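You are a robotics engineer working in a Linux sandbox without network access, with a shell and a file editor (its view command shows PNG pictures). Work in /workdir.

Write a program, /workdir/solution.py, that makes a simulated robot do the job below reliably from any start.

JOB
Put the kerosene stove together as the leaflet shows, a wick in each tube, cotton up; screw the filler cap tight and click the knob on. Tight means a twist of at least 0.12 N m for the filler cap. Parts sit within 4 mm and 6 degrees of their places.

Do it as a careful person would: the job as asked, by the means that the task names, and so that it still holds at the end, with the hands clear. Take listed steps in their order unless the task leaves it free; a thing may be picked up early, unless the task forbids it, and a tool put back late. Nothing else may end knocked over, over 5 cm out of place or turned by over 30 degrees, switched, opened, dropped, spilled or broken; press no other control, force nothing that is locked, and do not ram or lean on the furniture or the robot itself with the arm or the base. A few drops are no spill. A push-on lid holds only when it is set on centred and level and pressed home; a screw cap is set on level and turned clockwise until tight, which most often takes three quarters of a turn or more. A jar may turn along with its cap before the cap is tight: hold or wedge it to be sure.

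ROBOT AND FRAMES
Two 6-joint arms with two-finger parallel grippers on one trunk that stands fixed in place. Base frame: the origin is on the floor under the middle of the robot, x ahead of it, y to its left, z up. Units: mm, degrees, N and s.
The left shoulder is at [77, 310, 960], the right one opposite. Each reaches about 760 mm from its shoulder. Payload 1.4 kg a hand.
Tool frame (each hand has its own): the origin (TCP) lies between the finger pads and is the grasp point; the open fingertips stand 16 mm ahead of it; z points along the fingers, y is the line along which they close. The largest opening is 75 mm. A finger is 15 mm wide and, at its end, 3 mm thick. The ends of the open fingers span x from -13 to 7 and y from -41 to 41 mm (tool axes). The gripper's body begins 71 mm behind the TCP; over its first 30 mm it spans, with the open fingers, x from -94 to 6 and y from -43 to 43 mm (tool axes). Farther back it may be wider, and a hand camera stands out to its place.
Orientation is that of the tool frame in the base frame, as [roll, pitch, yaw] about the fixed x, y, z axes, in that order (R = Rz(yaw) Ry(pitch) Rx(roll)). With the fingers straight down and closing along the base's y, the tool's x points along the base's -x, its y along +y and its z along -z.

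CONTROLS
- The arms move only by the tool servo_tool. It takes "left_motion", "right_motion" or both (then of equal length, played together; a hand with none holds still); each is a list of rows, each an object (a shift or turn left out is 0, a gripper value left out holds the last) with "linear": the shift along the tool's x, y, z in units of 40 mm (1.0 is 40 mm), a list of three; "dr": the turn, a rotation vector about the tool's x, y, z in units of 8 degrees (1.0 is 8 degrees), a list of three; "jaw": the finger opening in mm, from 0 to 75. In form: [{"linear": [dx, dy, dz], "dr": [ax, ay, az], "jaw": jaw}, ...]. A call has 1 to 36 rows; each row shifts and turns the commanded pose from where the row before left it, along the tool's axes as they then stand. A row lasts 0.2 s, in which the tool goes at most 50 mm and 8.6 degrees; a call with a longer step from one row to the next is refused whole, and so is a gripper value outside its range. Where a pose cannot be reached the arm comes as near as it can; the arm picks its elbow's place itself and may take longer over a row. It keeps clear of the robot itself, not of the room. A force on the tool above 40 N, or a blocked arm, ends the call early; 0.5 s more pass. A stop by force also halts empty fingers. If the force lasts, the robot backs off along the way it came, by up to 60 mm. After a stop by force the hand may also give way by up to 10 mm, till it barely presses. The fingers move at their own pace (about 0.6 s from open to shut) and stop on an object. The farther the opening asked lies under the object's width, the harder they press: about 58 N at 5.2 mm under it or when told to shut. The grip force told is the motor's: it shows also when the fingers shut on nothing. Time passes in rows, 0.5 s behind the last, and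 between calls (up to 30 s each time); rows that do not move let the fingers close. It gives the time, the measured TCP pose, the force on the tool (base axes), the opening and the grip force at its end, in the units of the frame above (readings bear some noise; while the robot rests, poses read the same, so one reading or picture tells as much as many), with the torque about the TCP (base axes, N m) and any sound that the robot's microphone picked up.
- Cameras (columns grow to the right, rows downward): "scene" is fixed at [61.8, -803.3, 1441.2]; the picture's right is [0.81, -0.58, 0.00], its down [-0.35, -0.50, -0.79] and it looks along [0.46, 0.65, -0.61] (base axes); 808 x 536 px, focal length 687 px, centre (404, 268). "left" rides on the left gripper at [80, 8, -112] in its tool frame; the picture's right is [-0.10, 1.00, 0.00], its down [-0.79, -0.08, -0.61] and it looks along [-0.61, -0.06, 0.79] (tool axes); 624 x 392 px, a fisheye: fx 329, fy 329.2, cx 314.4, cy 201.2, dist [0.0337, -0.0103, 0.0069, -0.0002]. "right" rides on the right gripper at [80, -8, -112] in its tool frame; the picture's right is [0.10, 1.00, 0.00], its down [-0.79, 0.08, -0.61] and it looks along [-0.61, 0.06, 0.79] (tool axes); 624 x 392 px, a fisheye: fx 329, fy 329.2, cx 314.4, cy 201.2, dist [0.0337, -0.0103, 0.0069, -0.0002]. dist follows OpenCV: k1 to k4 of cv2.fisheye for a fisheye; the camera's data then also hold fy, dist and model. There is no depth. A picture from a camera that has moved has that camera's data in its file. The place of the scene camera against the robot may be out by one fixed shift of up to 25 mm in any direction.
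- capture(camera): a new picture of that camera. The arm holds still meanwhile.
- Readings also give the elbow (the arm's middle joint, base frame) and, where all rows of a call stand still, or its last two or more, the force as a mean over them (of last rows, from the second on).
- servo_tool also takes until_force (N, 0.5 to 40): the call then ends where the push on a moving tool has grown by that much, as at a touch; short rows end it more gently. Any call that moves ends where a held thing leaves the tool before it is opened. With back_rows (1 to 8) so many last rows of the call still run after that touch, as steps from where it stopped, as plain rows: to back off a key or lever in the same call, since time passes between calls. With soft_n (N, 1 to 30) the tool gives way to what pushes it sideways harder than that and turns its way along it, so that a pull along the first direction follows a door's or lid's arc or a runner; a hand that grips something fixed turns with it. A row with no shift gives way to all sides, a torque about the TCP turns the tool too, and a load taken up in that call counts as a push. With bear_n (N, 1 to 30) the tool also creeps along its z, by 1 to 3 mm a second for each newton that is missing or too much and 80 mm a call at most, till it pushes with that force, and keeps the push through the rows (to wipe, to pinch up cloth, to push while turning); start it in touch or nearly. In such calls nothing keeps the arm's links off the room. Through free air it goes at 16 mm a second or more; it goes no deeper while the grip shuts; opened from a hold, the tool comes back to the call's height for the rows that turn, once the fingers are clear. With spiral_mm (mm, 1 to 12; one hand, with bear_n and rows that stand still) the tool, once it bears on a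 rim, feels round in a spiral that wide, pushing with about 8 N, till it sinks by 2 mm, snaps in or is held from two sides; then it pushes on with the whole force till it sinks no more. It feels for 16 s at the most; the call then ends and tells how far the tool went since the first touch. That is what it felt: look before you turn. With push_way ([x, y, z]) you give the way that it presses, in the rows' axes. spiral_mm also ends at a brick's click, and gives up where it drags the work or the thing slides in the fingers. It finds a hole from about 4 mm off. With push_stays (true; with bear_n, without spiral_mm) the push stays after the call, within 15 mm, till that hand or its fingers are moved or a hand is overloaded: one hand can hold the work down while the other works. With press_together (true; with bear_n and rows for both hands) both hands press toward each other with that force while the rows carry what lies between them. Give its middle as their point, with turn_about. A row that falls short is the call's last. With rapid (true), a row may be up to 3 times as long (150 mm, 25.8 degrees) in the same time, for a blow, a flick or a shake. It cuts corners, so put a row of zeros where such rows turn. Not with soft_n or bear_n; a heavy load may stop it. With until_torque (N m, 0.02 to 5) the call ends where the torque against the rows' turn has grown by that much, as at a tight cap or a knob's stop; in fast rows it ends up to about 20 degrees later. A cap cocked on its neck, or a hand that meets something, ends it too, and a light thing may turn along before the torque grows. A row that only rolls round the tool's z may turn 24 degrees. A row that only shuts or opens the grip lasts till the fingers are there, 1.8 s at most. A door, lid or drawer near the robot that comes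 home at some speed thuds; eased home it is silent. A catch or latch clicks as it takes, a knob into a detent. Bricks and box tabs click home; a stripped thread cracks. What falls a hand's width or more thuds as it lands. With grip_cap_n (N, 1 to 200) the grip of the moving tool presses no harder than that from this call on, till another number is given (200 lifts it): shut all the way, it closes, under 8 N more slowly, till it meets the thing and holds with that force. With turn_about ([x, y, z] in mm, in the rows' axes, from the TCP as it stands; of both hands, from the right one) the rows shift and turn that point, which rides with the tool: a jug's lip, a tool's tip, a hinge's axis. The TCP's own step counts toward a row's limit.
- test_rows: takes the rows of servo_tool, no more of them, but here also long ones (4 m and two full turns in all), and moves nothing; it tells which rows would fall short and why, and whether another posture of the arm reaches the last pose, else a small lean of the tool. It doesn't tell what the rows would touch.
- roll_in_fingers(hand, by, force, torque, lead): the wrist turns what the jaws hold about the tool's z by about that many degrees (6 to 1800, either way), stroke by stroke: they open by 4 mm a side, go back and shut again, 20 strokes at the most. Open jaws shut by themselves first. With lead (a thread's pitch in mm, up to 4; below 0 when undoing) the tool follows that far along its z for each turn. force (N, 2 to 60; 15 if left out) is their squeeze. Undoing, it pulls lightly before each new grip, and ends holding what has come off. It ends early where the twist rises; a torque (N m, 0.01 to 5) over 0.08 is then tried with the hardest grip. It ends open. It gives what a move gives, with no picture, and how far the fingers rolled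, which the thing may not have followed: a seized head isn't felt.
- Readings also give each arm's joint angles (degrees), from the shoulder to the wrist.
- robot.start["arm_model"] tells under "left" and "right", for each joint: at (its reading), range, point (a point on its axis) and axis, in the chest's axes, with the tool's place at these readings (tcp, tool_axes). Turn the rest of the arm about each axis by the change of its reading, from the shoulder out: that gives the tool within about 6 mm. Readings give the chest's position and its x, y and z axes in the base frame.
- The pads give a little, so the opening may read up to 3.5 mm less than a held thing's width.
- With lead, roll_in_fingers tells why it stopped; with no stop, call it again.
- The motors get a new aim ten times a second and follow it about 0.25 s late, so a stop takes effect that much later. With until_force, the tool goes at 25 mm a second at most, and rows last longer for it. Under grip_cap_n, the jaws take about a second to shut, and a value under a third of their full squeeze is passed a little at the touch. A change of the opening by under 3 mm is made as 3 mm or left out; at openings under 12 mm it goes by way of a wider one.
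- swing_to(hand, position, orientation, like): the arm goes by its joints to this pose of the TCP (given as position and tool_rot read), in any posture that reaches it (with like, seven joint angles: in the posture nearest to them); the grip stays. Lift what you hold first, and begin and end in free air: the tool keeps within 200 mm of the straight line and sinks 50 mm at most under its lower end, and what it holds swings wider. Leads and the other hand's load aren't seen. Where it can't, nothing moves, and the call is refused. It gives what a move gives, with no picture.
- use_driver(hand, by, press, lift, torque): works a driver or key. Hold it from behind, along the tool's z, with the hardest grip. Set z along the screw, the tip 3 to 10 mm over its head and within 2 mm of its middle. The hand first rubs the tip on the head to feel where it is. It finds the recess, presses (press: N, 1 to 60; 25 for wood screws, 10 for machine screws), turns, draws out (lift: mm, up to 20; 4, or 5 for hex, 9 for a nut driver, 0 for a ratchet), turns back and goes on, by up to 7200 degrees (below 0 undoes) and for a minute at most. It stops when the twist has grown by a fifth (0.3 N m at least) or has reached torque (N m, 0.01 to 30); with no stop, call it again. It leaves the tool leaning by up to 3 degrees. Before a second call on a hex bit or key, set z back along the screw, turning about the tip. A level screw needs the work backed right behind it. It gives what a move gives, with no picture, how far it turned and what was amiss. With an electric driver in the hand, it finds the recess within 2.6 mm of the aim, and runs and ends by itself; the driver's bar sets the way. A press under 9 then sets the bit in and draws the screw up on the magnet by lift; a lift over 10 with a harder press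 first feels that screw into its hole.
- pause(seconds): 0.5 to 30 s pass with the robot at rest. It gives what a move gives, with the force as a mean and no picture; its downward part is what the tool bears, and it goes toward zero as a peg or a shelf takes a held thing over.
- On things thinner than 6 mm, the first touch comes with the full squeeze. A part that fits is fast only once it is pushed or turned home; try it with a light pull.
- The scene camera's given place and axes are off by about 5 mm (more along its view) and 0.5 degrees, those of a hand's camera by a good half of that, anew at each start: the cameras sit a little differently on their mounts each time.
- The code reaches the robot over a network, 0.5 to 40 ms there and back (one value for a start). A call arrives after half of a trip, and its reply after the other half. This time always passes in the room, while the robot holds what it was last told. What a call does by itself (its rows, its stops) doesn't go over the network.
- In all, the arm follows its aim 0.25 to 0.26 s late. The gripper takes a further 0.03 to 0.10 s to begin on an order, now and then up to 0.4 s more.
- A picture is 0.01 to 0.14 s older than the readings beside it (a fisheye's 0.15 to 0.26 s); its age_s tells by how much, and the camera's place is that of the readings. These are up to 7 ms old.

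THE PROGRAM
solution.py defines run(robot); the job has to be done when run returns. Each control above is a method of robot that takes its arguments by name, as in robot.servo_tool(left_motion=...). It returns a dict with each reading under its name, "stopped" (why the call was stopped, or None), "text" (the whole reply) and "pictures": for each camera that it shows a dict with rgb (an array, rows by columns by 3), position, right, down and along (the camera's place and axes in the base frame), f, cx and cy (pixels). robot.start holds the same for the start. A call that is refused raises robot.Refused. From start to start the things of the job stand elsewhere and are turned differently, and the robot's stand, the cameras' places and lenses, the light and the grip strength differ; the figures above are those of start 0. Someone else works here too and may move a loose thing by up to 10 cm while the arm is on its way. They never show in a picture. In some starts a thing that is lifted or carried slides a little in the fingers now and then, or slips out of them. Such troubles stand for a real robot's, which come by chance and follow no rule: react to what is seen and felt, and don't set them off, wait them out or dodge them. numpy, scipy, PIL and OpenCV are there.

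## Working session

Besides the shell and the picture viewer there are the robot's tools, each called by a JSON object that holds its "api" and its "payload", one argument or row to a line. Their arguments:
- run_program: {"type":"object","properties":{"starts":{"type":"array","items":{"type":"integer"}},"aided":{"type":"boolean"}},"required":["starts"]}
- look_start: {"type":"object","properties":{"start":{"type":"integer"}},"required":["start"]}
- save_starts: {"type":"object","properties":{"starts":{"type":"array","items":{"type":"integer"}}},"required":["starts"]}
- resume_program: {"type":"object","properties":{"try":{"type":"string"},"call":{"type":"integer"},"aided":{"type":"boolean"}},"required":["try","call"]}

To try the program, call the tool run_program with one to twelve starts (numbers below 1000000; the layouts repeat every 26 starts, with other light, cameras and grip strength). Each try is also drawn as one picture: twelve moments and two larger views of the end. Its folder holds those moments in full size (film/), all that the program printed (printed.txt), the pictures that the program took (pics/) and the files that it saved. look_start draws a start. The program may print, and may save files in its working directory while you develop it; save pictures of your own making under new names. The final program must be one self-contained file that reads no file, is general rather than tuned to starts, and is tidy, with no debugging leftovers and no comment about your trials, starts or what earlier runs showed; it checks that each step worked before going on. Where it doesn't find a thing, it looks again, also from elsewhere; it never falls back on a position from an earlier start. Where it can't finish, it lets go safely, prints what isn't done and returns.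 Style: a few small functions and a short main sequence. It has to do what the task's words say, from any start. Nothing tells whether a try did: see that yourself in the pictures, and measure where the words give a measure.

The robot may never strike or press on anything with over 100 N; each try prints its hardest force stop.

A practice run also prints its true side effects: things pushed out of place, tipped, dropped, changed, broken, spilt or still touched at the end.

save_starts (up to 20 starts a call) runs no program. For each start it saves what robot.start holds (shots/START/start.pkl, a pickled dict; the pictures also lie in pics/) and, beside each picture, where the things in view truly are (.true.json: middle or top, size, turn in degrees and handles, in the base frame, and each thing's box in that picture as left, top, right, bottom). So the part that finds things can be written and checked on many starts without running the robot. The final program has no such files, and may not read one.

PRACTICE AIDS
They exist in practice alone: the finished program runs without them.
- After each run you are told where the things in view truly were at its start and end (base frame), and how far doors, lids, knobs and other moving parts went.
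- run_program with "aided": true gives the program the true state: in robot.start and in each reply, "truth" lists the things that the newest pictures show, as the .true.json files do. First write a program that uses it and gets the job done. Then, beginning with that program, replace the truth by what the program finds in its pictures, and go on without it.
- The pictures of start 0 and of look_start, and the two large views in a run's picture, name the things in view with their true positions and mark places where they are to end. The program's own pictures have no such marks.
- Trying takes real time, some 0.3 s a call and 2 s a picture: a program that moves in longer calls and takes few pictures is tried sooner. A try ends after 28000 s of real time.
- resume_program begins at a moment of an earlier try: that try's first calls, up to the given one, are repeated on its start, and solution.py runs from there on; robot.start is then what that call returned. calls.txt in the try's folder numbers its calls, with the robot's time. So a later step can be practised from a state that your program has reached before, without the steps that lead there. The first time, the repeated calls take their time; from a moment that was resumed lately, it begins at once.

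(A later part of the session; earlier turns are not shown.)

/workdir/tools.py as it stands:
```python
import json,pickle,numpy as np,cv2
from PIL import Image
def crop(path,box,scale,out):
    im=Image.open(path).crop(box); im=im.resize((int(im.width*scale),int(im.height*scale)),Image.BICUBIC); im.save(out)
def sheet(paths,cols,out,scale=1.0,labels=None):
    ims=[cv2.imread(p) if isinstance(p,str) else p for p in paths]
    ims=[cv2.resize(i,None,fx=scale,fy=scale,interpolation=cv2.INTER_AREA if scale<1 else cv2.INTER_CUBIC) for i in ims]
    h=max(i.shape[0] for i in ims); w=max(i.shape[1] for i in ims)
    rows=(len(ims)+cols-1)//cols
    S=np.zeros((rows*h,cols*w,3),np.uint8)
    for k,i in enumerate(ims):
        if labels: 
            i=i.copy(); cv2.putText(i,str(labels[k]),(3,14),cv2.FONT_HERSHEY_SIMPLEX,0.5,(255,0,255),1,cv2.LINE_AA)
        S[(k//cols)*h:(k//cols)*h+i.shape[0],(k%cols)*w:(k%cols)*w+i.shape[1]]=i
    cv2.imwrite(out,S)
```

View /workdir/v/a.png

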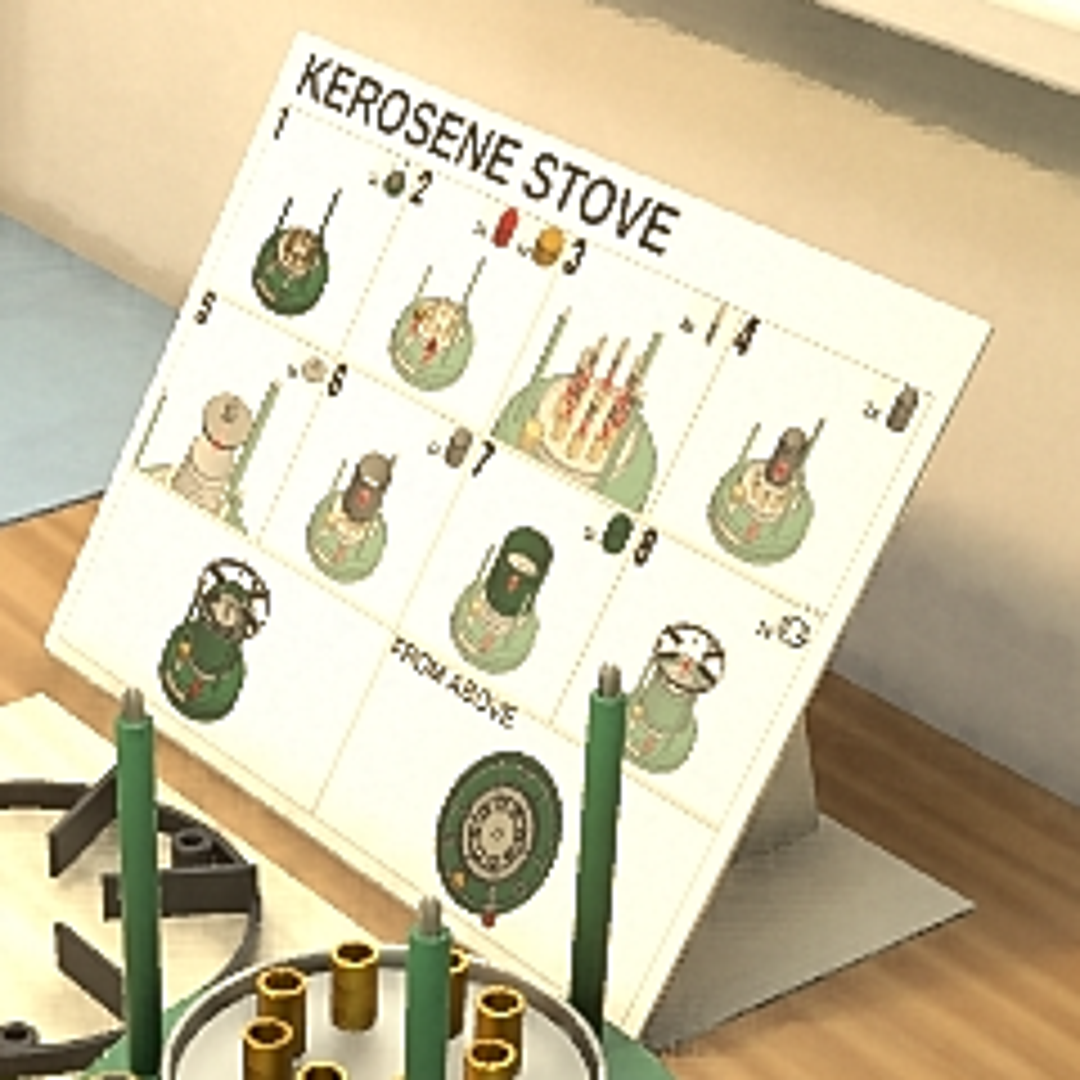

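View /workdir/v/b.png

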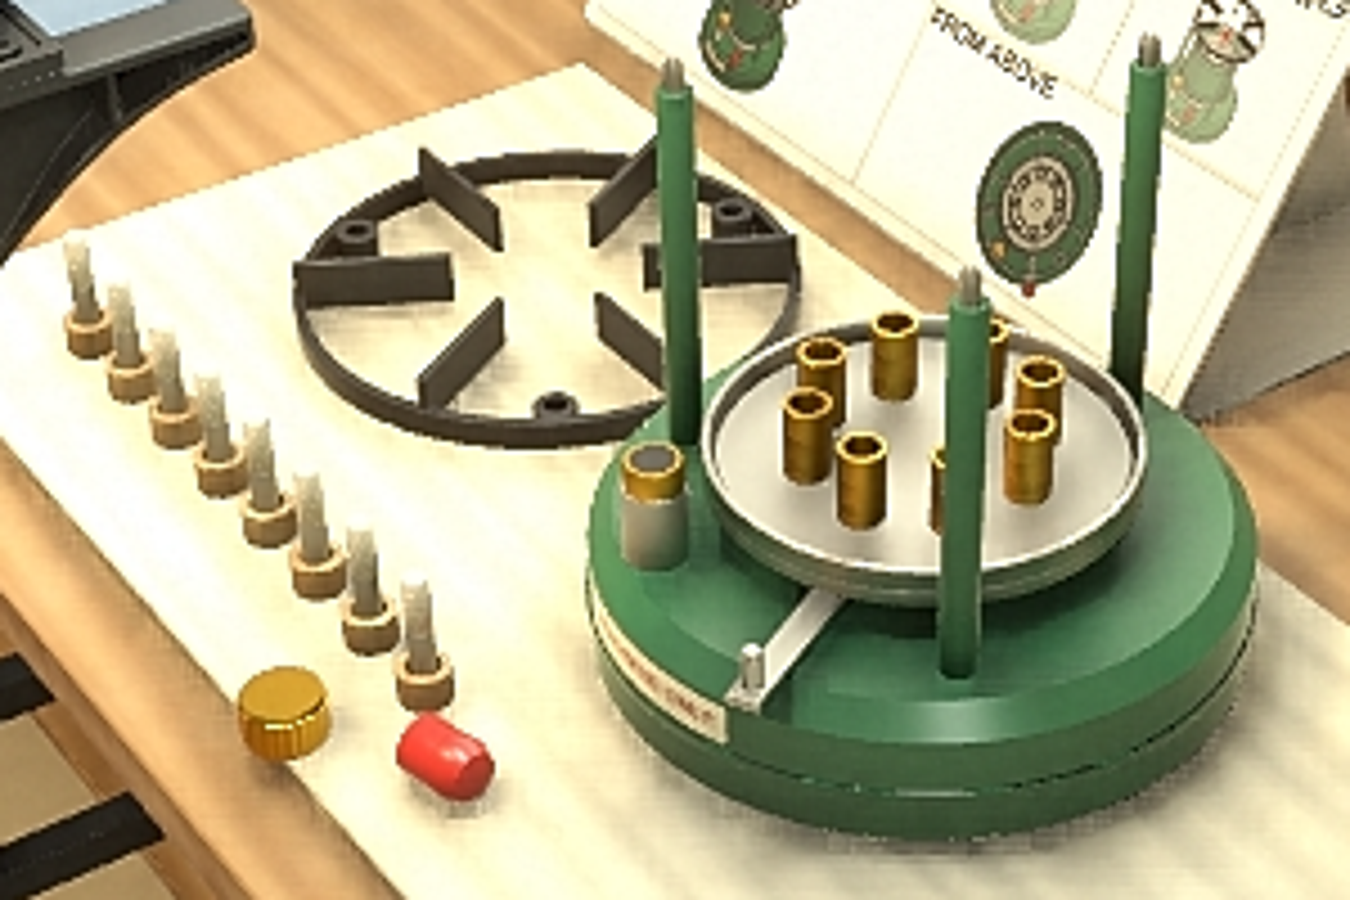

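View /workdir/v/c.png

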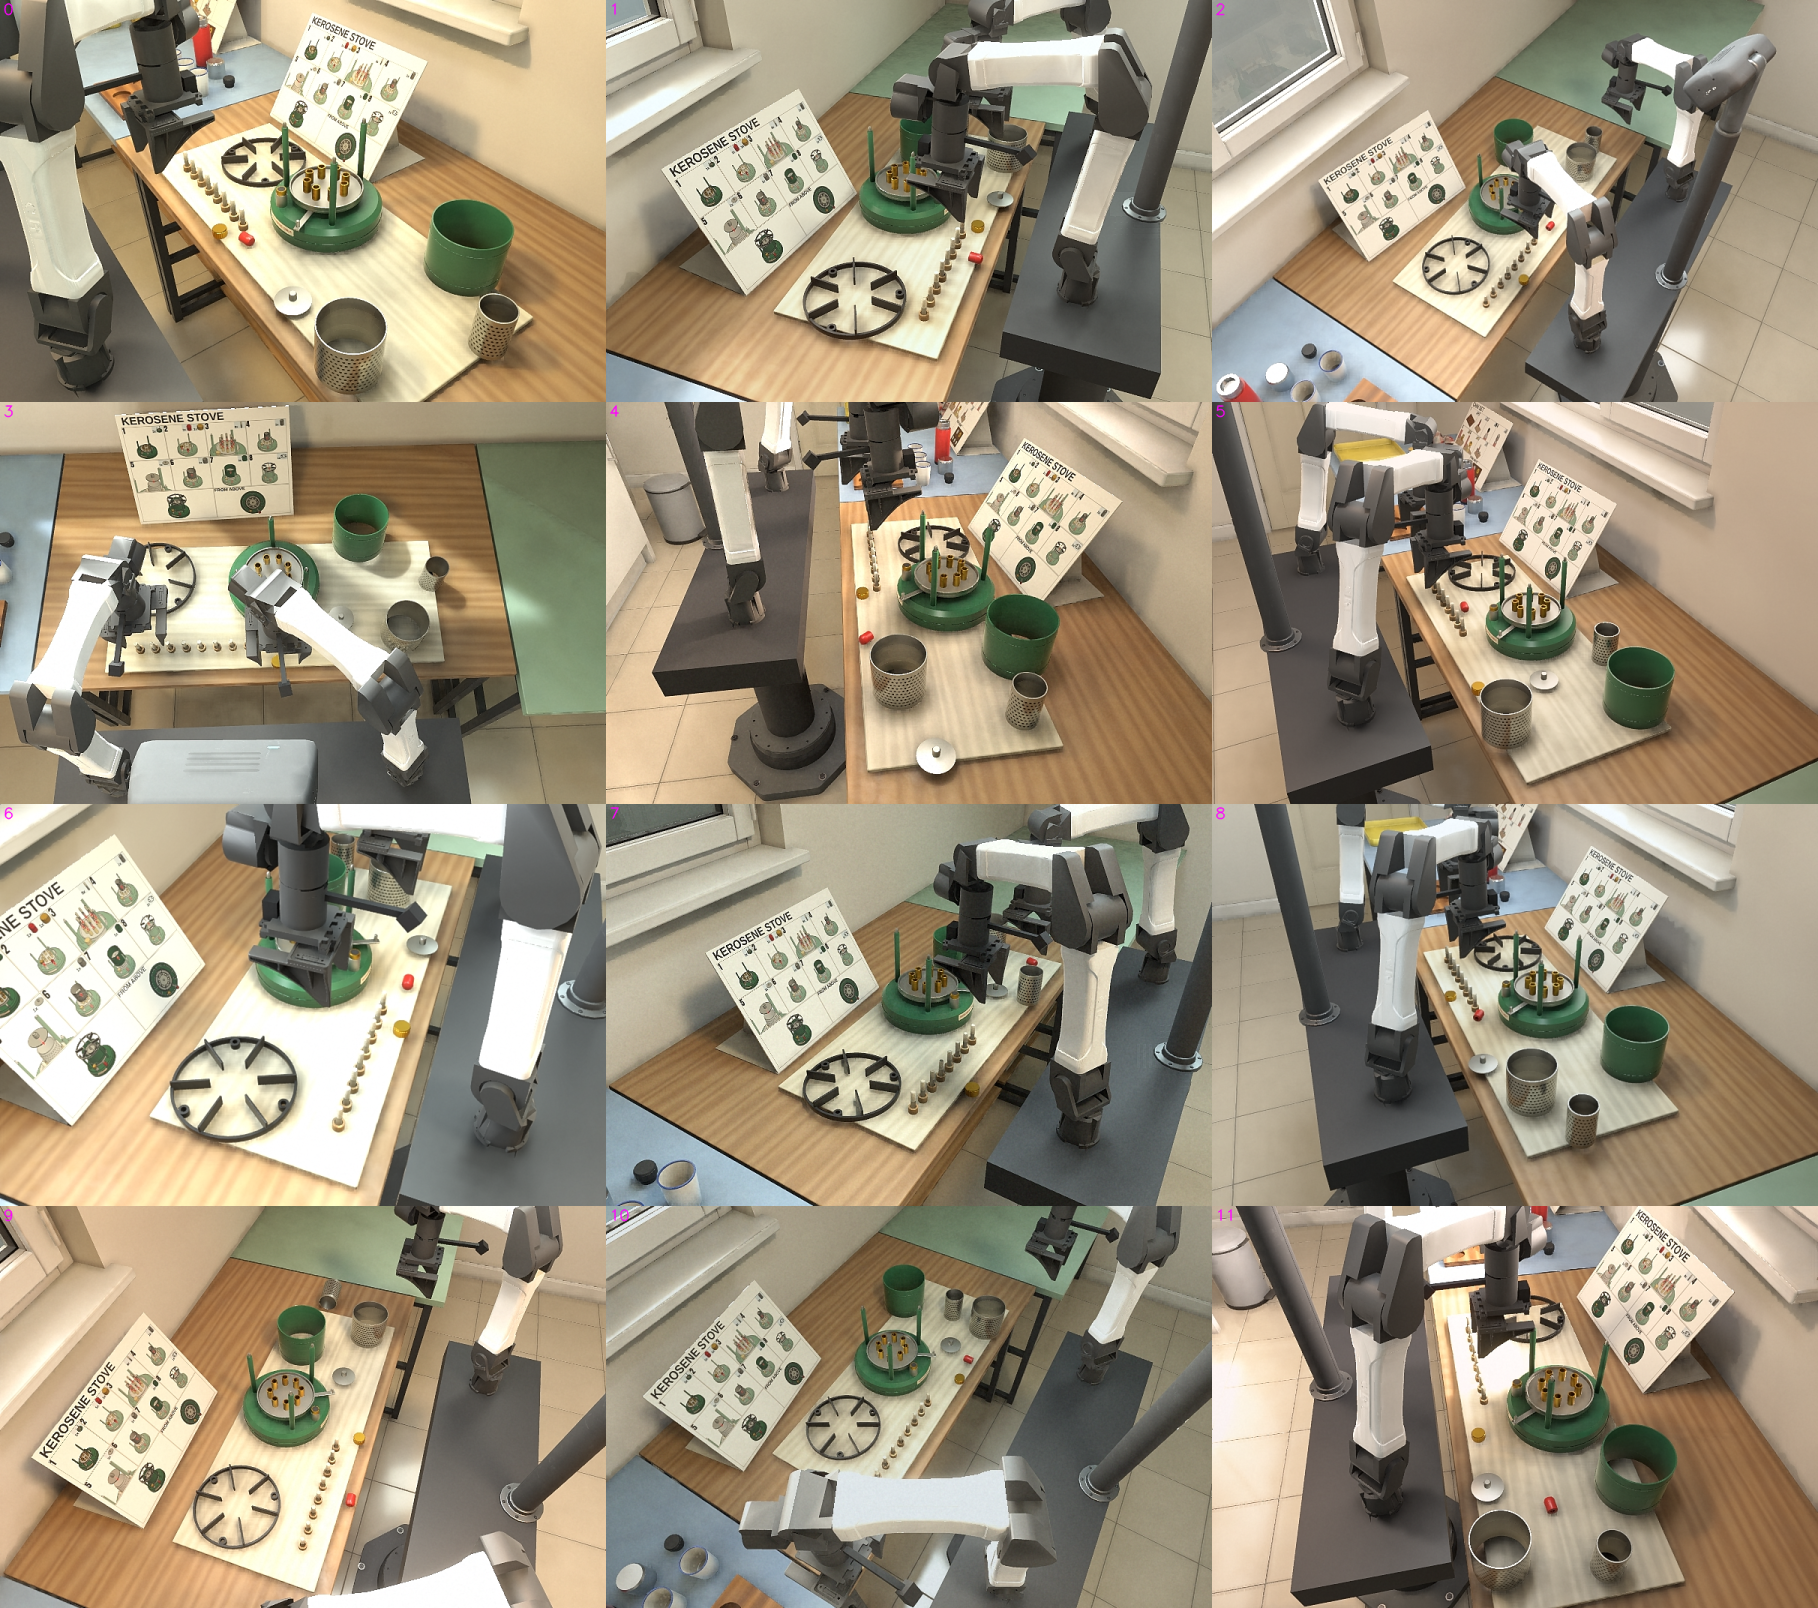

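```bash
cd /workdir; python3 -c "
from tools import *
sheet([f'shots/{i}/pics/000_scene.png' for i in range(12,26)],4,'v/c.png',0.62,list(range(12,26)))
for s in range(26):
    T={}
    for c in ['scene','left','right']:
        for x in json.load(open(f'shots/{s}/pics/000_{c}.true.json'))['things']:
            T[x['name']]=x
    print(s,' | '.join(f\"{n.split()[0]} t{x['tilt']} y{int(x['yaw'])} z{x['foot_top_z']}\" for n,x in T.items() if x['tilt']>0 and n.split()[0] in ('inner','outer','heat','flame','pan','filler','lever','stove')))
    if s<2: print([ (n,x['centre'],x['size']) for n,x in T.items()])
print(json.dumps(json.load(open('shots/1/pics/000_scene.true.json'))['things'][8:]))
"
```

```text
0 lever t89 y103 z[751.0, 775.0]
[('stove wick', [425.0, -61.0, 778.0], [10.0, 10.0, 52.0]), ('inner burner sleeve', [598.0, -541.0, 796.0], [60.0, 60.0, 88.0]), ('outer burner sleeve', [393.0, -440.0, 800.0], [105.0, 105.0, 96.0]), ('heat shield', [697.0, -401.0, 808.0], [139.0, 139.0, 112.0]), ('flame spreader', [393.0, -289.0, 766.0], [66.0, 66.0, 28.0]), ('pan support', [590.0, 125.0, 765.0], [206.0, 203.0, 26.0]), ('filler cap', [377.0, -50.0, 761.0], [30.0, 30.0, 18.0]), ('lever knob', [408.0, -106.0, 763.0], [23.0, 23.0, 29.0]), ('cream work board', [540.0, -130.0, 753.0], [840.0, 340.0, 26.0])]
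1 lever t90 y-6 z[751.0, 775.0]
[('stove wick', [325.0, 89.0, 778.0], [10.0, 10.0, 52.0]), ('inner burner sleeve', [470.0, -387.0, 796.0], [60.0, 60.0, 88.0]), ('outer burner sleeve', [302.0, -267.0, 800.0], [105.0, 105.0, 96.0]), ('heat shield', [519.0, -216.0, 808.0], [139.0, 139.0, 112.0]), ('flame spreader', [273.0, -78.0, 766.0], [66.0, 66.0, 28.0]), ('pan support', [470.0, 357.0, 765.0], [206.0, 203.0, 26.0]), ('filler cap', [297.0, 50.0, 761.0], [30.0, 30.0, 18.0]), ('lever knob', [272.0, 163.0, 763.0], [23.0, 23.0, 29.0]), ('stove tank', [483.0, 20.0, 855.0], [230.0, 234.0, 207.0])]
2 lever t89 y88 z[751.0, 775.0]
3 heat t10 y-150 z[736.0, 878.0] | lever t180 y-180 z[740.0, 769.0]
4 lever t87 y-40 z[747.0, 779.0]
5 lever t89 y80 z[751.0, 775.0]
6 lever t89 y-85 z[751.0, 775.0]
7 lever t89 y-23 z[751.0, 775.0]
8 lever t87 y-49 z[747.0, 779.0]
9 inner t90 y-175 z[736.0, 803.0] | lever t89 y-175 z[737.0, 765.0]
10 lever t89 y180 z[751.0, 775.0]
11 lever t89 y-87 z[751.0, 775.0]
12 filler t31 y96 z[737.0, 773.0] | lever t89 y-68 z[751.0, 775.0]
13 filler t34 y31 z[737.0, 774.0] | lever t90 y63 z[751.0, 775.0]
14 lever t89 y-163 z[751.0, 775.0]
15 lever t89 y121 z[737.0, 765.0]
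16 heat t10 y-143 z[735.0, 879.0] | filler t30 y-155 z[737.0, 772.0] | lever t89 y44 z[749.0, 777.0]
17 lever t89 y85 z[751.0, 775.0]
18 lever t89 y163 z[751.0, 775.0]
19 lever t89 y-96 z[751.0, 775.0]
20 lever t89 y147 z[751.0, 775.0]
21 lever t89 y149 z[751.0, 775.0]
22 inner t90 y-173 z[732.0, 805.0] | lever t89 y33 z[739.0, 763.0]
23 lever t89 y127 z[751.0, 775.0]
24 inner t90 y6 z[727.0, 811.0] | filler t33 y114 z[737.0, 774.0] | lever t180 y176 z[740.0, 769.0]
25 inner t90 y1 z[732.0, 805.0] | lever t89 y86 z[751.0, 775.0]
[{"name": "inner burner sleeve", "centre": [470.0, -387.0, 796.0], "size": [60.0, 60.0, 88.0], "yaw": -61.0, "tilt": 0, "foot_top_z": [752.0, 840.0], "box": [480, 152, 485, 181]}, {"name": "outer burner sleeve", "centre": [302.0, -267.0, 800.0], "size": [105.0, 105.0, 96.0], "yaw": 145.0, "tilt": 0, "foot_top_z": [752.0, 848.0], "box": [506, 165, 562, 231]}, {"name": "heat shield", "centre": [519.0, -216.0, 808.0], "size": [139.0, 139.0, 112.0], "yaw": 8.0, "tilt": 0, "foot_top_z": [752.0, 864.0], "box": [391, 152, 435, 226]}, {"name": "flame spreader", "centre": [273.0, -78.0, 766.0], "size": [66.0, 66.0, 28.0], "yaw": 5.0, "tilt": 0, "foot_top_z": [752.0, 780.0], "box": [508, 255, 543, 277]}, {"name": "pan support", "centre": [470.0, 357.0, 765.0], "size": [206.0, 203.0, 26.0], "yaw": -4.0, "tilt": 0, "foot_top_z": [752.0, 778.0], "box": [262, 343, 401, 453]}, {"name": "filler cap", "centre": [297.0, 50.0, 761.0], "size": [30.0, 30.0, 18.0], "yaw": 55.0, "tilt": 0, "foot_top_z": [752.0, 770.0], "box": [487, 293, 505, 311]}, {"name": "lever knob", "centre": [272.0, 163.0, 763.0], "size": [23.0, 23.0, 29.0], "yaw": -6.0, "tilt": 90, "foot_top_z": [751.0, 775.0], "box": [483, 335, 503, 352]}, {"name": "stove tank", "centre": [483.0, 20.0, 855.0],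 "size": [230.0, 234.0, 207.0], "yaw": -90.0, "tilt": 0, "foot_top_z": [752.0, 959.0], "box": [338, 168, 460, 312]}]
```

View /workdir/v/c.png

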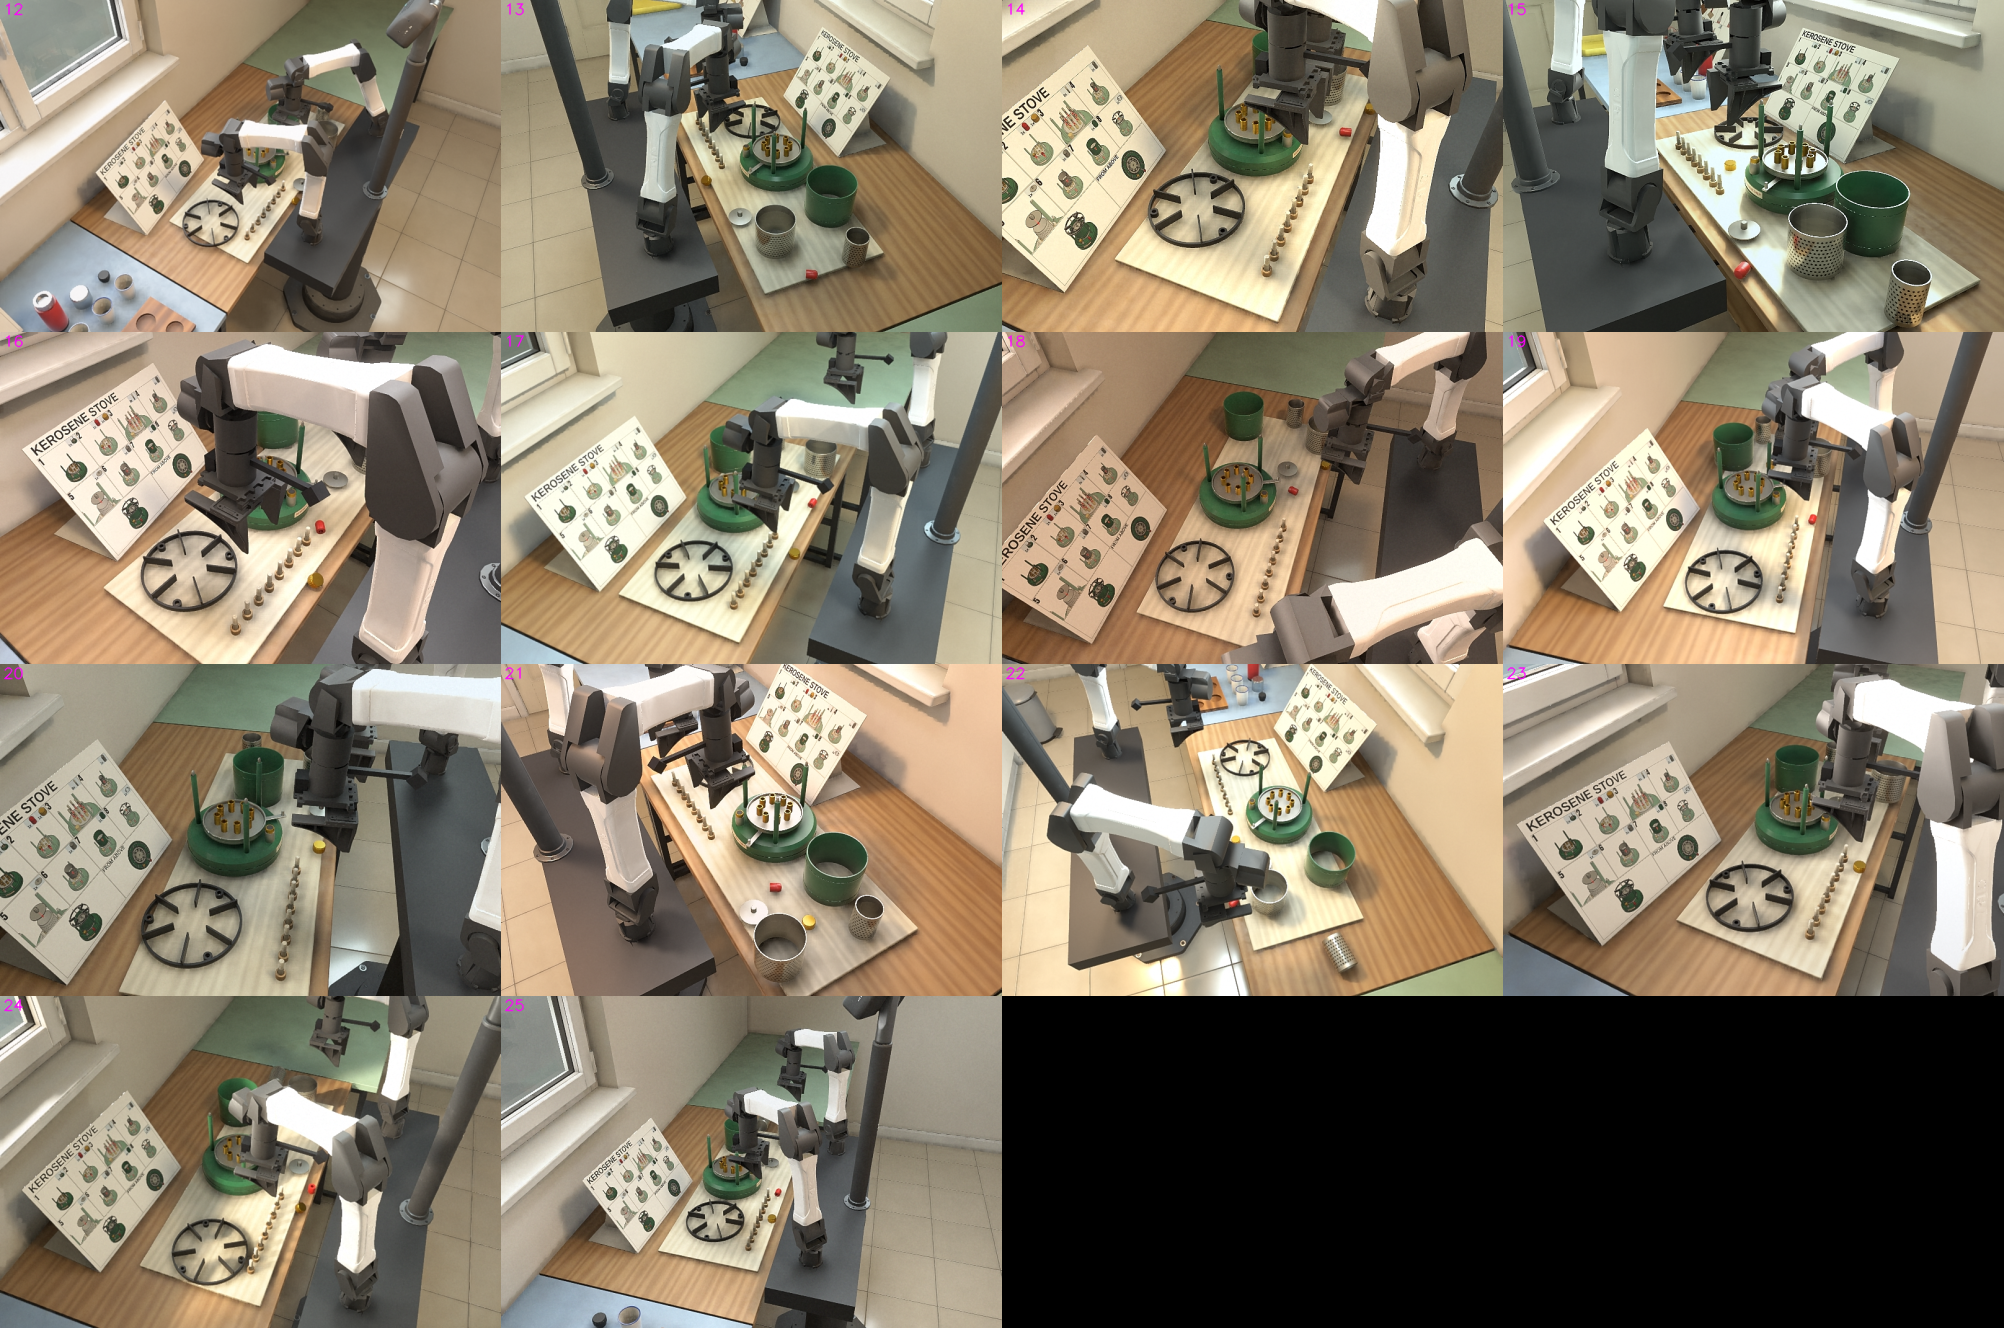

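{"api": "look_start", "payload": {
  "start": 25
}}

```text
clock: 0.0
left_position: [262.0, 80.0, 997.3]
left_tool_rot: [180.0, 0.2, 179.8]
left_force: [0.8, -0.2, -0.3]
left_wrist_torque: [-0.04, -0.01, 0.01]
left_gripper_width: 74.9
left_finger_force: 0.1
left_joint angles: [42.0, 12.7, 0.0, 86.5, 80.6, 90.2, 41.8]
left_elbow: [117.9, 248.0, 1218.1]
right_position: [241.9, -484.9, 995.7]
right_tool_rot: [-179.2, 0.0, 179.9]
right_force: [0.0, -0.1, -0.5]
right_wrist_torque: [0.01, 0.01, 0.02]
right_gripper_width: 74.9
right_finger_force: 0.1
right_joint angles: [-39.0, 3.9, 0.0, 97.0, 78.6, 90.6, -38.9]
right_elbow: [89.0, -324.0, 1222.8]
chest position: [0.1, -0.1, 959.9]
chest axes: [[1.0, 0.0004, 0.0], [-0.0004, 1.0, 0.0], [0.0, 0.0, 1.0]]
pictures: runs/003_start25/pics/000_scene.png, runs/003_start25/pics/000_right.png, runs/003_start25/pics/000_left.png
```

View /workdir/runs/003_start25/pics/000_scene.png

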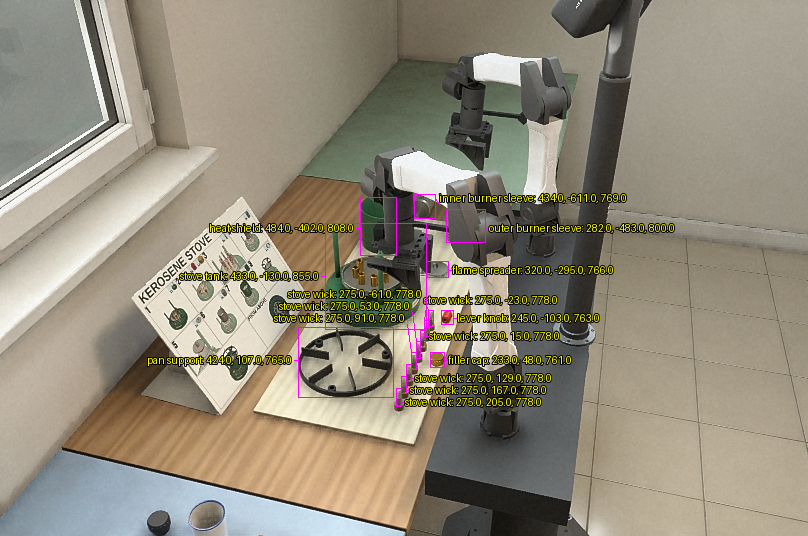

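```bash
cd /workdir; python3 -c "
from tools import *
crop('shots/0/pics/000_right.png',(0,0,624,392),2.5,'v/a.png')
crop('shots/6/pics/000_scene.png',(0,20,300,440),3.5,'v/b.png')
"; ls runs runs/*
```

```text
runs:
003_start25

runs/003_start25:
pics
```

View /workdir/v/a.png

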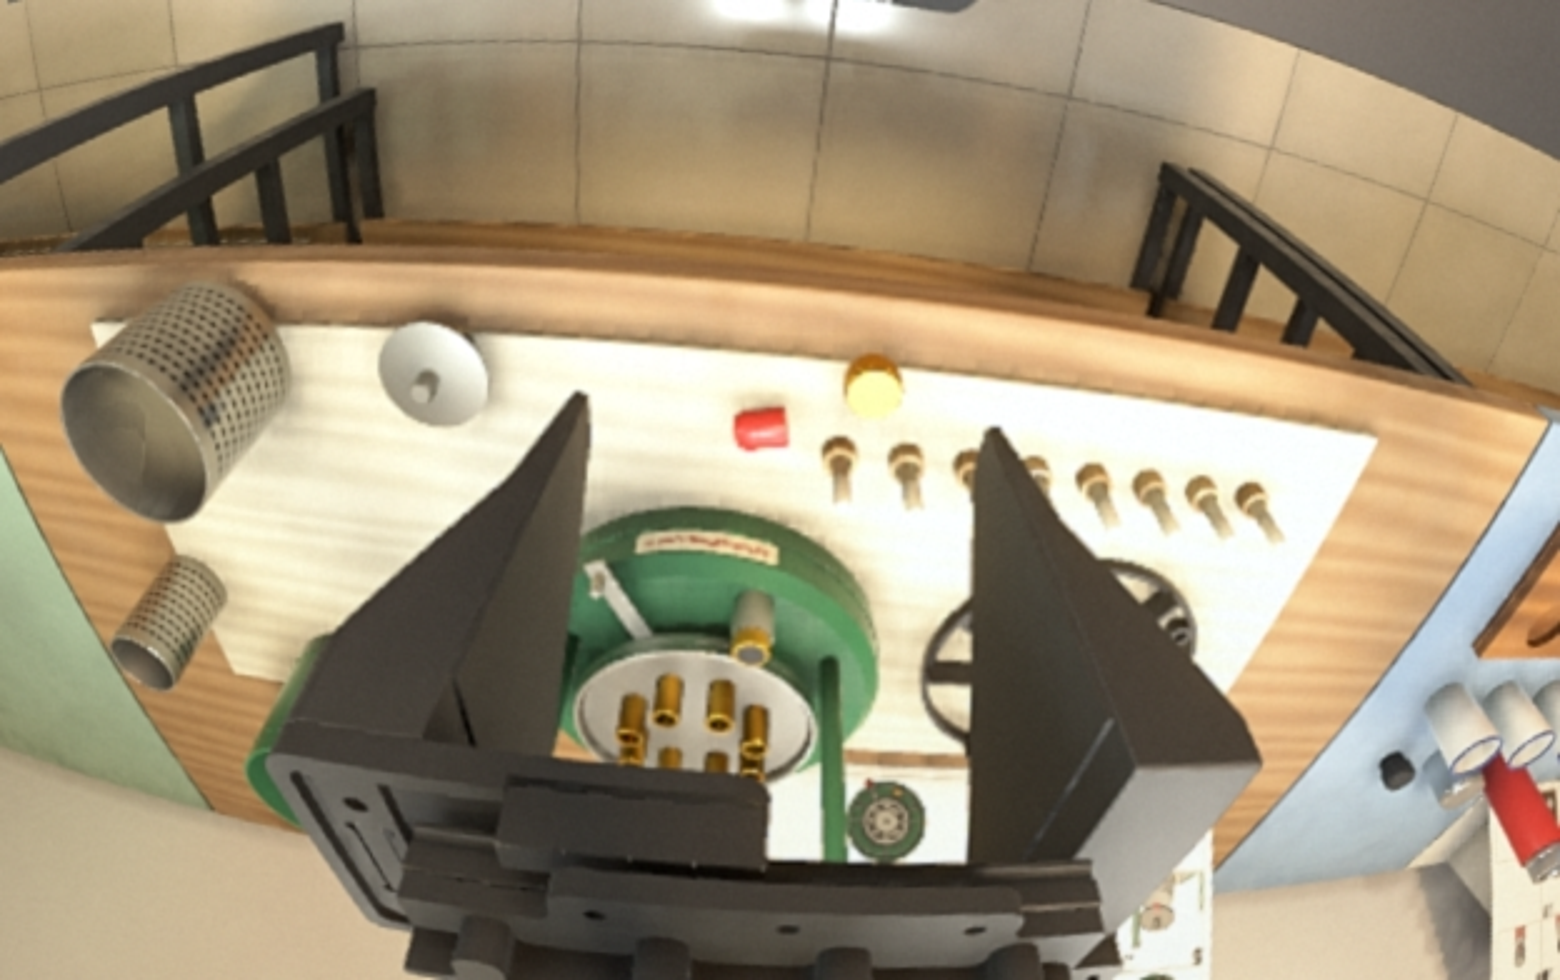

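```bash
cd /workdir; cat > base.py <<'E'
import numpy as np, cv2, pickle, time
from scipy.spatial.transform import Rotation as Rot

def rv(v): return Rot.from_rotvec(np.radians(v)).as_matrix()
def logr(R): return np.degrees(Rot.from_matrix(R).as_rotvec())
def rpy(a): return Rot.from_euler('xyz',a,degrees=True).as_matrix()
def torpy(R): return Rot.from_matrix(R).as_euler('xyz',degrees=True)
def T(R=None,p=(0,0,0)):
    M=np.eye(4)
    if R is not None: M[:3,:3]=R
    M[:3,3]=p
    return M
inv=np.linalg.inv
DOWN=np.diag([-1.,1,-1])
def tool(p,yaw=0,pitch=0,roll=0):
    # pitch>0: fingers point forward (away from the camera side)
    return T(rv([0,0,yaw])@rv([0,-pitch,0])@rv([roll,0,0])@DOWN,p)
def pose(r,h): return T(rpy(r[h+'_tool_rot']),r[h+'_position'])
class Kin:
    def __init__(s,start,h):
        m=start['arm_model'][h]; k=[0,1,3,4,5,6]
        s.at=np.array(m['at'])[k]; s.rng=np.array(m['range'])[k]
        s.pt=np.array(m['point'])[k]+start['chest position']; s.ax=np.array(m['axis'])[k]; s.ax/=np.linalg.norm(s.ax,axis=1)[:,None]
        R=Rot.from_matrix(np.array(m['tool_axes']).T).as_matrix()
        s.T0=T(R,np.array(m['tcp'])+start['chest position'])
    def fk(s,q,full=False):
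        M=np.eye(4); P=[];A=[]
        for i in range(6):
            P.append(M[:3,:3]@s.pt[i]+M[:3,3]);A.append(M[:3,:3]@s.ax[i])
            R=cv2.Rodrigues(s.ax[i]*np.radians(q[i]-s.at[i]))[0]
            M=M@T(R,s.pt[i]-R@s.pt[i])
        M=M@s.T0
        return (M,np.array(P),np.array(A)) if full else M
    def ik(s,G,q=None,it=40):
        q=np.array(s.at if q is None else q,float)
        for _ in range(it):
            M,P,A=s.fk(q,True)
            e=np.r_[G[:3,3]-M[:3,3],200*cv2.Rodrigues(G[:3,:3]@M[:3,:3].T)[0].ravel()]
            if np.linalg.norm(e)<0.05: break
            J=np.r_[np.cross(A,M[:3,3]-P).T,200*A.T]
            d=np.degrees(np.linalg.solve(J.T@J+25*np.eye(6),J.T@e))
            d*=min(1,25/np.abs(d).max())
            q=np.clip(q+d,s.rng[:,0],s.rng[:,1])
        return q,np.linalg.norm(e)
def rows_between(A,B,jaw=None,step=40,turn=7,n=None):
    d=B[:3,3]-A[:3,3]; w=logr(A[:3,:3].T@B[:3,:3])
    if n is None: n=max(1,int(np.ceil(max(np.linalg.norm(d)/step,np.linalg.norm(w)/turn))))
    rows=[]
    for i in range(n):
        R=A[:3,:3]@rv(w*i/n)
        r={'linear':[float(x) for x in R.T@d/n/40],'dr':[float(x) for x in w/n/8]}
        if jaw is not None: r['jaw']=float(jaw)
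        rows.append(r)
    return rows
def cam_pose(p): return T(np.c_[p['right'],p['down'],p['along']],p['position'])
def project(p,X,C=None):
    if C is None: C=cam_pose(p)
    Y=(np.asarray(X,float)-C[:3,3])@C[:3,:3]
    if 'dist' in p:
        r=np.hypot(Y[...,0],Y[...,1])+1e-9; t=np.arctan2(r,Y[...,2]); k=p['dist']; t2=t*t
        g=t*(1+t2*(k[0]+t2*(k[1]+t2*(k[2]+t2*k[3]))))/r
        return np.stack([p['cx']+p['f']*g*Y[...,0],p['cy']+p['fy']*g*Y[...,1]],-1)
    return np.stack([p['cx']+p['f']*Y[...,0]/Y[...,2],p['cy']+p['f']*Y[...,1]/Y[...,2]],-1)
def rays(p,uv,C=None):
    if C is None: C=cam_pose(p)
    uv=np.asarray(uv,float)
    x=(uv[...,0]-p['cx'])/p['f']; y=(uv[...,1]-p['cy'])/p.get('fy',p['f'])
    if 'dist' in p:
        rd=np.hypot(x,y)+1e-9; t=rd.copy(); k=p['dist']
        for _ in range(6):
            t2=t*t; t=rd/(1+t2*(k[0]+t2*(k[1]+t2*(k[2]+t2*k[3]))))
        d=np.stack([x/rd*np.sin(t),y/rd*np.sin(t),np.cos(t)],-1)
    else:
        d=np.stack([x,y,np.ones_like(x)],-1); d/=np.linalg.norm(d,axis=-1,keepdims=True)
    return d@C[:3,:3].T
def on_plane(p,uv,z,C=None):
    if C is None: C=cam_pose(p)
    d=rays(p,uv,C); return C[:3,3]+d*((z-C[2,3])/d[...,2])[...,None]
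E
cat > exp1.py <<'E'
def run(robot):
    np.set_printoptions(precision=2,suppress=True,linewidth=150)
    log=[]
    r=robot.start
    h='right'
    print(dir(robot))
    def show(tag,r,cmd=None):
        P=pose(r,h)
        print(tag,r['clock'],r[h+'_position'],r[h+'_tool_rot'],r[h+'_force'],r[h+'_gripper_width'],r['stopped'],list(r['pictures']), '' if cmd is None else (P[:3,3]-cmd[:3,3],logr(P[:3,:3]@cmd[:3,:3].T)))
    cmd=pose(r,h)
    for i in range(3):
        r=robot.servo_tool(right_motion=[{}]); show('zero',r,cmd)
    print(r['text'])
    for i in range(4):
        G=cmd.copy(); G[2,3]-=10
        r=robot.servo_tool(right_motion=rows_between(cmd,G)); cmd=G; show('down10',r,cmd)
    for i in range(2):
        r=robot.servo_tool(right_motion=[{}]); show('zero',r,cmd)
    for ax in (0,1,2):
      for sg in (1,-1):
        for i in range(6):
            G=cmd.copy(); G[ax,3]+=sg*1.5
            r=robot.servo_tool(right_motion=rows_between(cmd,G)); cmd=G; show(f'ax{ax} {sg}',r,cmd)
    poses=[tool([330,-130,960]),tool([380,-130,930]),tool([420,-130,900]),tool([480,-130,1000],0,10),tool([540,-130,1020],0,10),tool([560,-130,1000],0,0),
      tool([600,-100,1020],0,45),tool([400,-130,960]),tool([400,-90,830]),tool([400,-106,790]),tool([390,-100,830],60),tool([400,-289,830],0),tool([400,-300,930],0),tool([400,-440,930],0),tool([560,-520,900],0),tool([560,-520,940],0),tool([640,-400,940],0,10)]
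    for k,G in enumerate(poses):
        r=robot.servo_tool(right_motion=rows_between(cmd,G)); cmd=G; show(f'pose{k}',r,cmd)
        c=robot.capture(camera='right')
        if k==0: print(c['text'])
        log.append(c)
    pickle.dump(log,open('log.pkl','wb'))
E
cat base.py exp1.py > solution.py
```

```text
(no output)
```

{"api": "run_program", "payload": {
  "starts": [0],
  "aided": true
}}

```text
start 0: the program ran to its end; ended at 55 s after 79 calls; force stops 1, the hardest at 40 N; side effects: none; picture: runs/004_start0/film.png
truly, at the start (base frame, mm): stove wick middle [425.0, 205.0, 778.0], turned -90.0 degrees; stove wick middle [425.0, 167.0, 778.0], turned -90.0 degrees; stove wick middle [425.0, 129.0, 778.0], turned -90.0 degrees; stove wick middle [425.0, 91.0, 778.0], turned -90.0 degrees; stove wick middle [425.0, 53.0, 778.0], turned -90.0 degrees; stove wick middle [425.0, 15.0, 778.0], turned -90.0 degrees; stove wick middle [425.0, -23.0, 778.0], turned -90.0 degrees; stove wick middle [425.0, -61.0, 778.0], turned -90.0 degrees; inner burner sleeve middle [598.0, -541.0, 796.0], turned 82.0 degrees; outer burner sleeve middle [393.0, -440.0, 800.0], turned -47.0 degrees; heat shield middle [697.0, -401.0, 808.0], turned 84.0 degrees; flame spreader middle [393.0, -289.0, 766.0], turned -89.0 degrees; pan support middle [590.0, 125.0, 765.0], turned -90.0 degrees; filler cap middle [377.0, -50.0, 761.0], turned -49.0 degrees; lever knob middle [408.0, -106.0, 763.0], turned 103.0 degrees; cream work board middle [540.0, -130.0, 753.0], turned -90.0 degrees
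truly, at the end (base frame, mm): stove wick middle [425.0, 205.0, 778.0], turned -90.0 degrees; stove wick middle [425.0, 167.0, 778.0], turned -90.0 degrees; stove wick middle [425.0, 129.0, 778.0], turned -90.0 degrees; stove wick middle [425.0, 91.0, 778.0], turned -90.0 degrees; stove wick middle [425.0, 53.0, 778.0], turned -90.0 degrees; stove wick middle [425.0, 15.0, 778.0], turned -90.0 degrees; stove wick middle [425.0, -23.0, 778.0], turned -90.0 degrees; stove wick middle [425.0, -61.0, 778.0], turned -90.0 degrees; inner burner sleeve middle [598.0, -541.0, 796.0], turned 82.0 degrees; outer burner sleeve middle [393.0, -440.0, 800.0], turned -47.0 degrees; heat shield middle [697.0, -401.0, 808.0], turned 84.0 degrees; flame spreader middle [393.0, -289.0, 766.0], turned -89.0 degrees; pan support middle [590.0, 125.0, 765.0], turned -90.0 degrees; filler cap middle [377.0, -50.0, 761.0], turned -49.0 degrees; lever knob middle [408.0, -106.0, 763.0], turned 103.0 degrees; stove tank middle [583.0, -130.0, 855.0], turned -90.0 degrees
]))
taken
pose1 34.1 [377.7, -131.8, 931.5] [-179.7, 0.3, -179.8] [-5.8, -2.9, -2.3] 75.0 None [] (array([-2.3, -1.8,  1.5]), array([-0.3, -0.3,  0.2]))
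pose2 35.0 [416.9, -132.0, 901.0] [-179.7, 0.2, -179.8] [-4.7, -1.2, -0.3] 75.0 None [] (array([-3.1, -2. ,  1. ]), array([-0.3, -0.2,  0.2]))
pose3 36.2 [466.8, -128.7, 980.9] [179.7, 8.2, 180.0] [-7.1, -1.9, -3.4] 75.0 None [] (array([-13.2,   1.3, -19.1]), array([0.3 , 1.8 , 0.05]))
pose4 37.0 [469.2, -129.1, 981.4] [179.6, 8.4, 180.0] [6.6, 3.2, 3.5] 75.0 None [] (array([-70.8,   0.9, -38.6]), array([0.39, 1.6 , 0.06]))
pose5 37.7 [468.4, -130.4, 976.3] [179.8, 7.7, -180.0] [-8.1, -2.7, -3.9] 75.0 None [] (array([-91.6,  -0.4, -23.7]), array([ 0.2 , -7.7 ,  0.01]))
pose6 39.6 [506.9, -101.4, 1001.5] [179.1, 52.6, 179.1] [5.8, 2.6, 1.5] 75.0 None [] (array([-93.1,  -1.4, -18.5]), array([ 0.53, -7.6 , -0.22]))
pose7 41.6 [318.9, -129.8, 916.1] [179.7, 8.3, -179.8] [1.1, 0.8, 0.8] 75.0 None [] (array([-81.1,   0.2, -43.9]), array([ 0.31, -8.3 ,  0.22]))
pose8 42.9 [333.3, -90.9, 788.8] [179.5, 7.9, -180.0] [-0.2, 0.0, 1.1] 75.0 None [] (array([-66.7,  -0.9, -41.2]), array([ 0.5 , -7.9 ,  0.03]))
pose9 44.1 [337.3, -99.7, 757.7] [179.3, 7.9, -180.0] [-0.1, -0.5, 0.3] 75.0 stopped in row 2 (right hand): the force on the tool passed its limit at 40 N (the readings are from after the stop); the commanded pose is now the measured one [] (array([-62.7,   6.3, -32.3]), array([ 0.7 , -7.9 ,  0.05]))
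pose10 46.4 [322.1, -93.2, 794.0] [-173.7, 4.4, -119.9] [0.9, 0.9, -1.4] 75.0 None [] (array([-67.9,   6.8, -36. ]), array([ 0.66, -7.65, -0.14]))
pose11 48.7 [332.6, -283.9, 794.2] [179.7, 7.7, -179.5] [2.7, 0.3, -1.3] 75.0 None [] (array([-67.4,   5.1, -35.8]), array([ 0.33, -7.7 ,  0.52]))
pose12 49.8 [319.0, -297.1, 889.2] [179.6, 7.7, -180.0] [-0.9, 0.5, -1.4] 75.0 None [] (array([-81. ,   2.9, -40.8]), array([ 0.4 , -7.7 ,  0.03]))
pose13 51.2 [317.5, -434.4, 891.2] [179.8, 8.2, 180.0] [-2.4, 2.0, -1.4] 75.0 None [] (array([-82.5,   5.6, -38.8]), array([ 0.2 , -8.2 ,  0.01]))
pose14 52.7 [478.2, -514.3, 885.1] [179.8, 8.2, 180.0] [-7.2, 3.7, -2.0] 75.0 None [] (array([-81.8,   5.7, -14.9]), array([ 0.2 , -8.2 ,  0.01]))
pose15 53.4 [474.8, -515.8, 924.5] [179.9, 8.3, -180.0] [0.8, 0.2, -0.3] 75.0 None [] (array([-85.2,   4.2, -15.5]), array([ 0.1 , -8.3 ,  0.01]))
pose16 54.8 [554.6, -397.2, 938.6] [179.4, 18.1, -179.9] [-10.3, 3.0, -2.8] 75.0 None [] (array([-85.4,   2.8,  -1.4]), array([ 0.59, -8.1 ,  0.25]))
```

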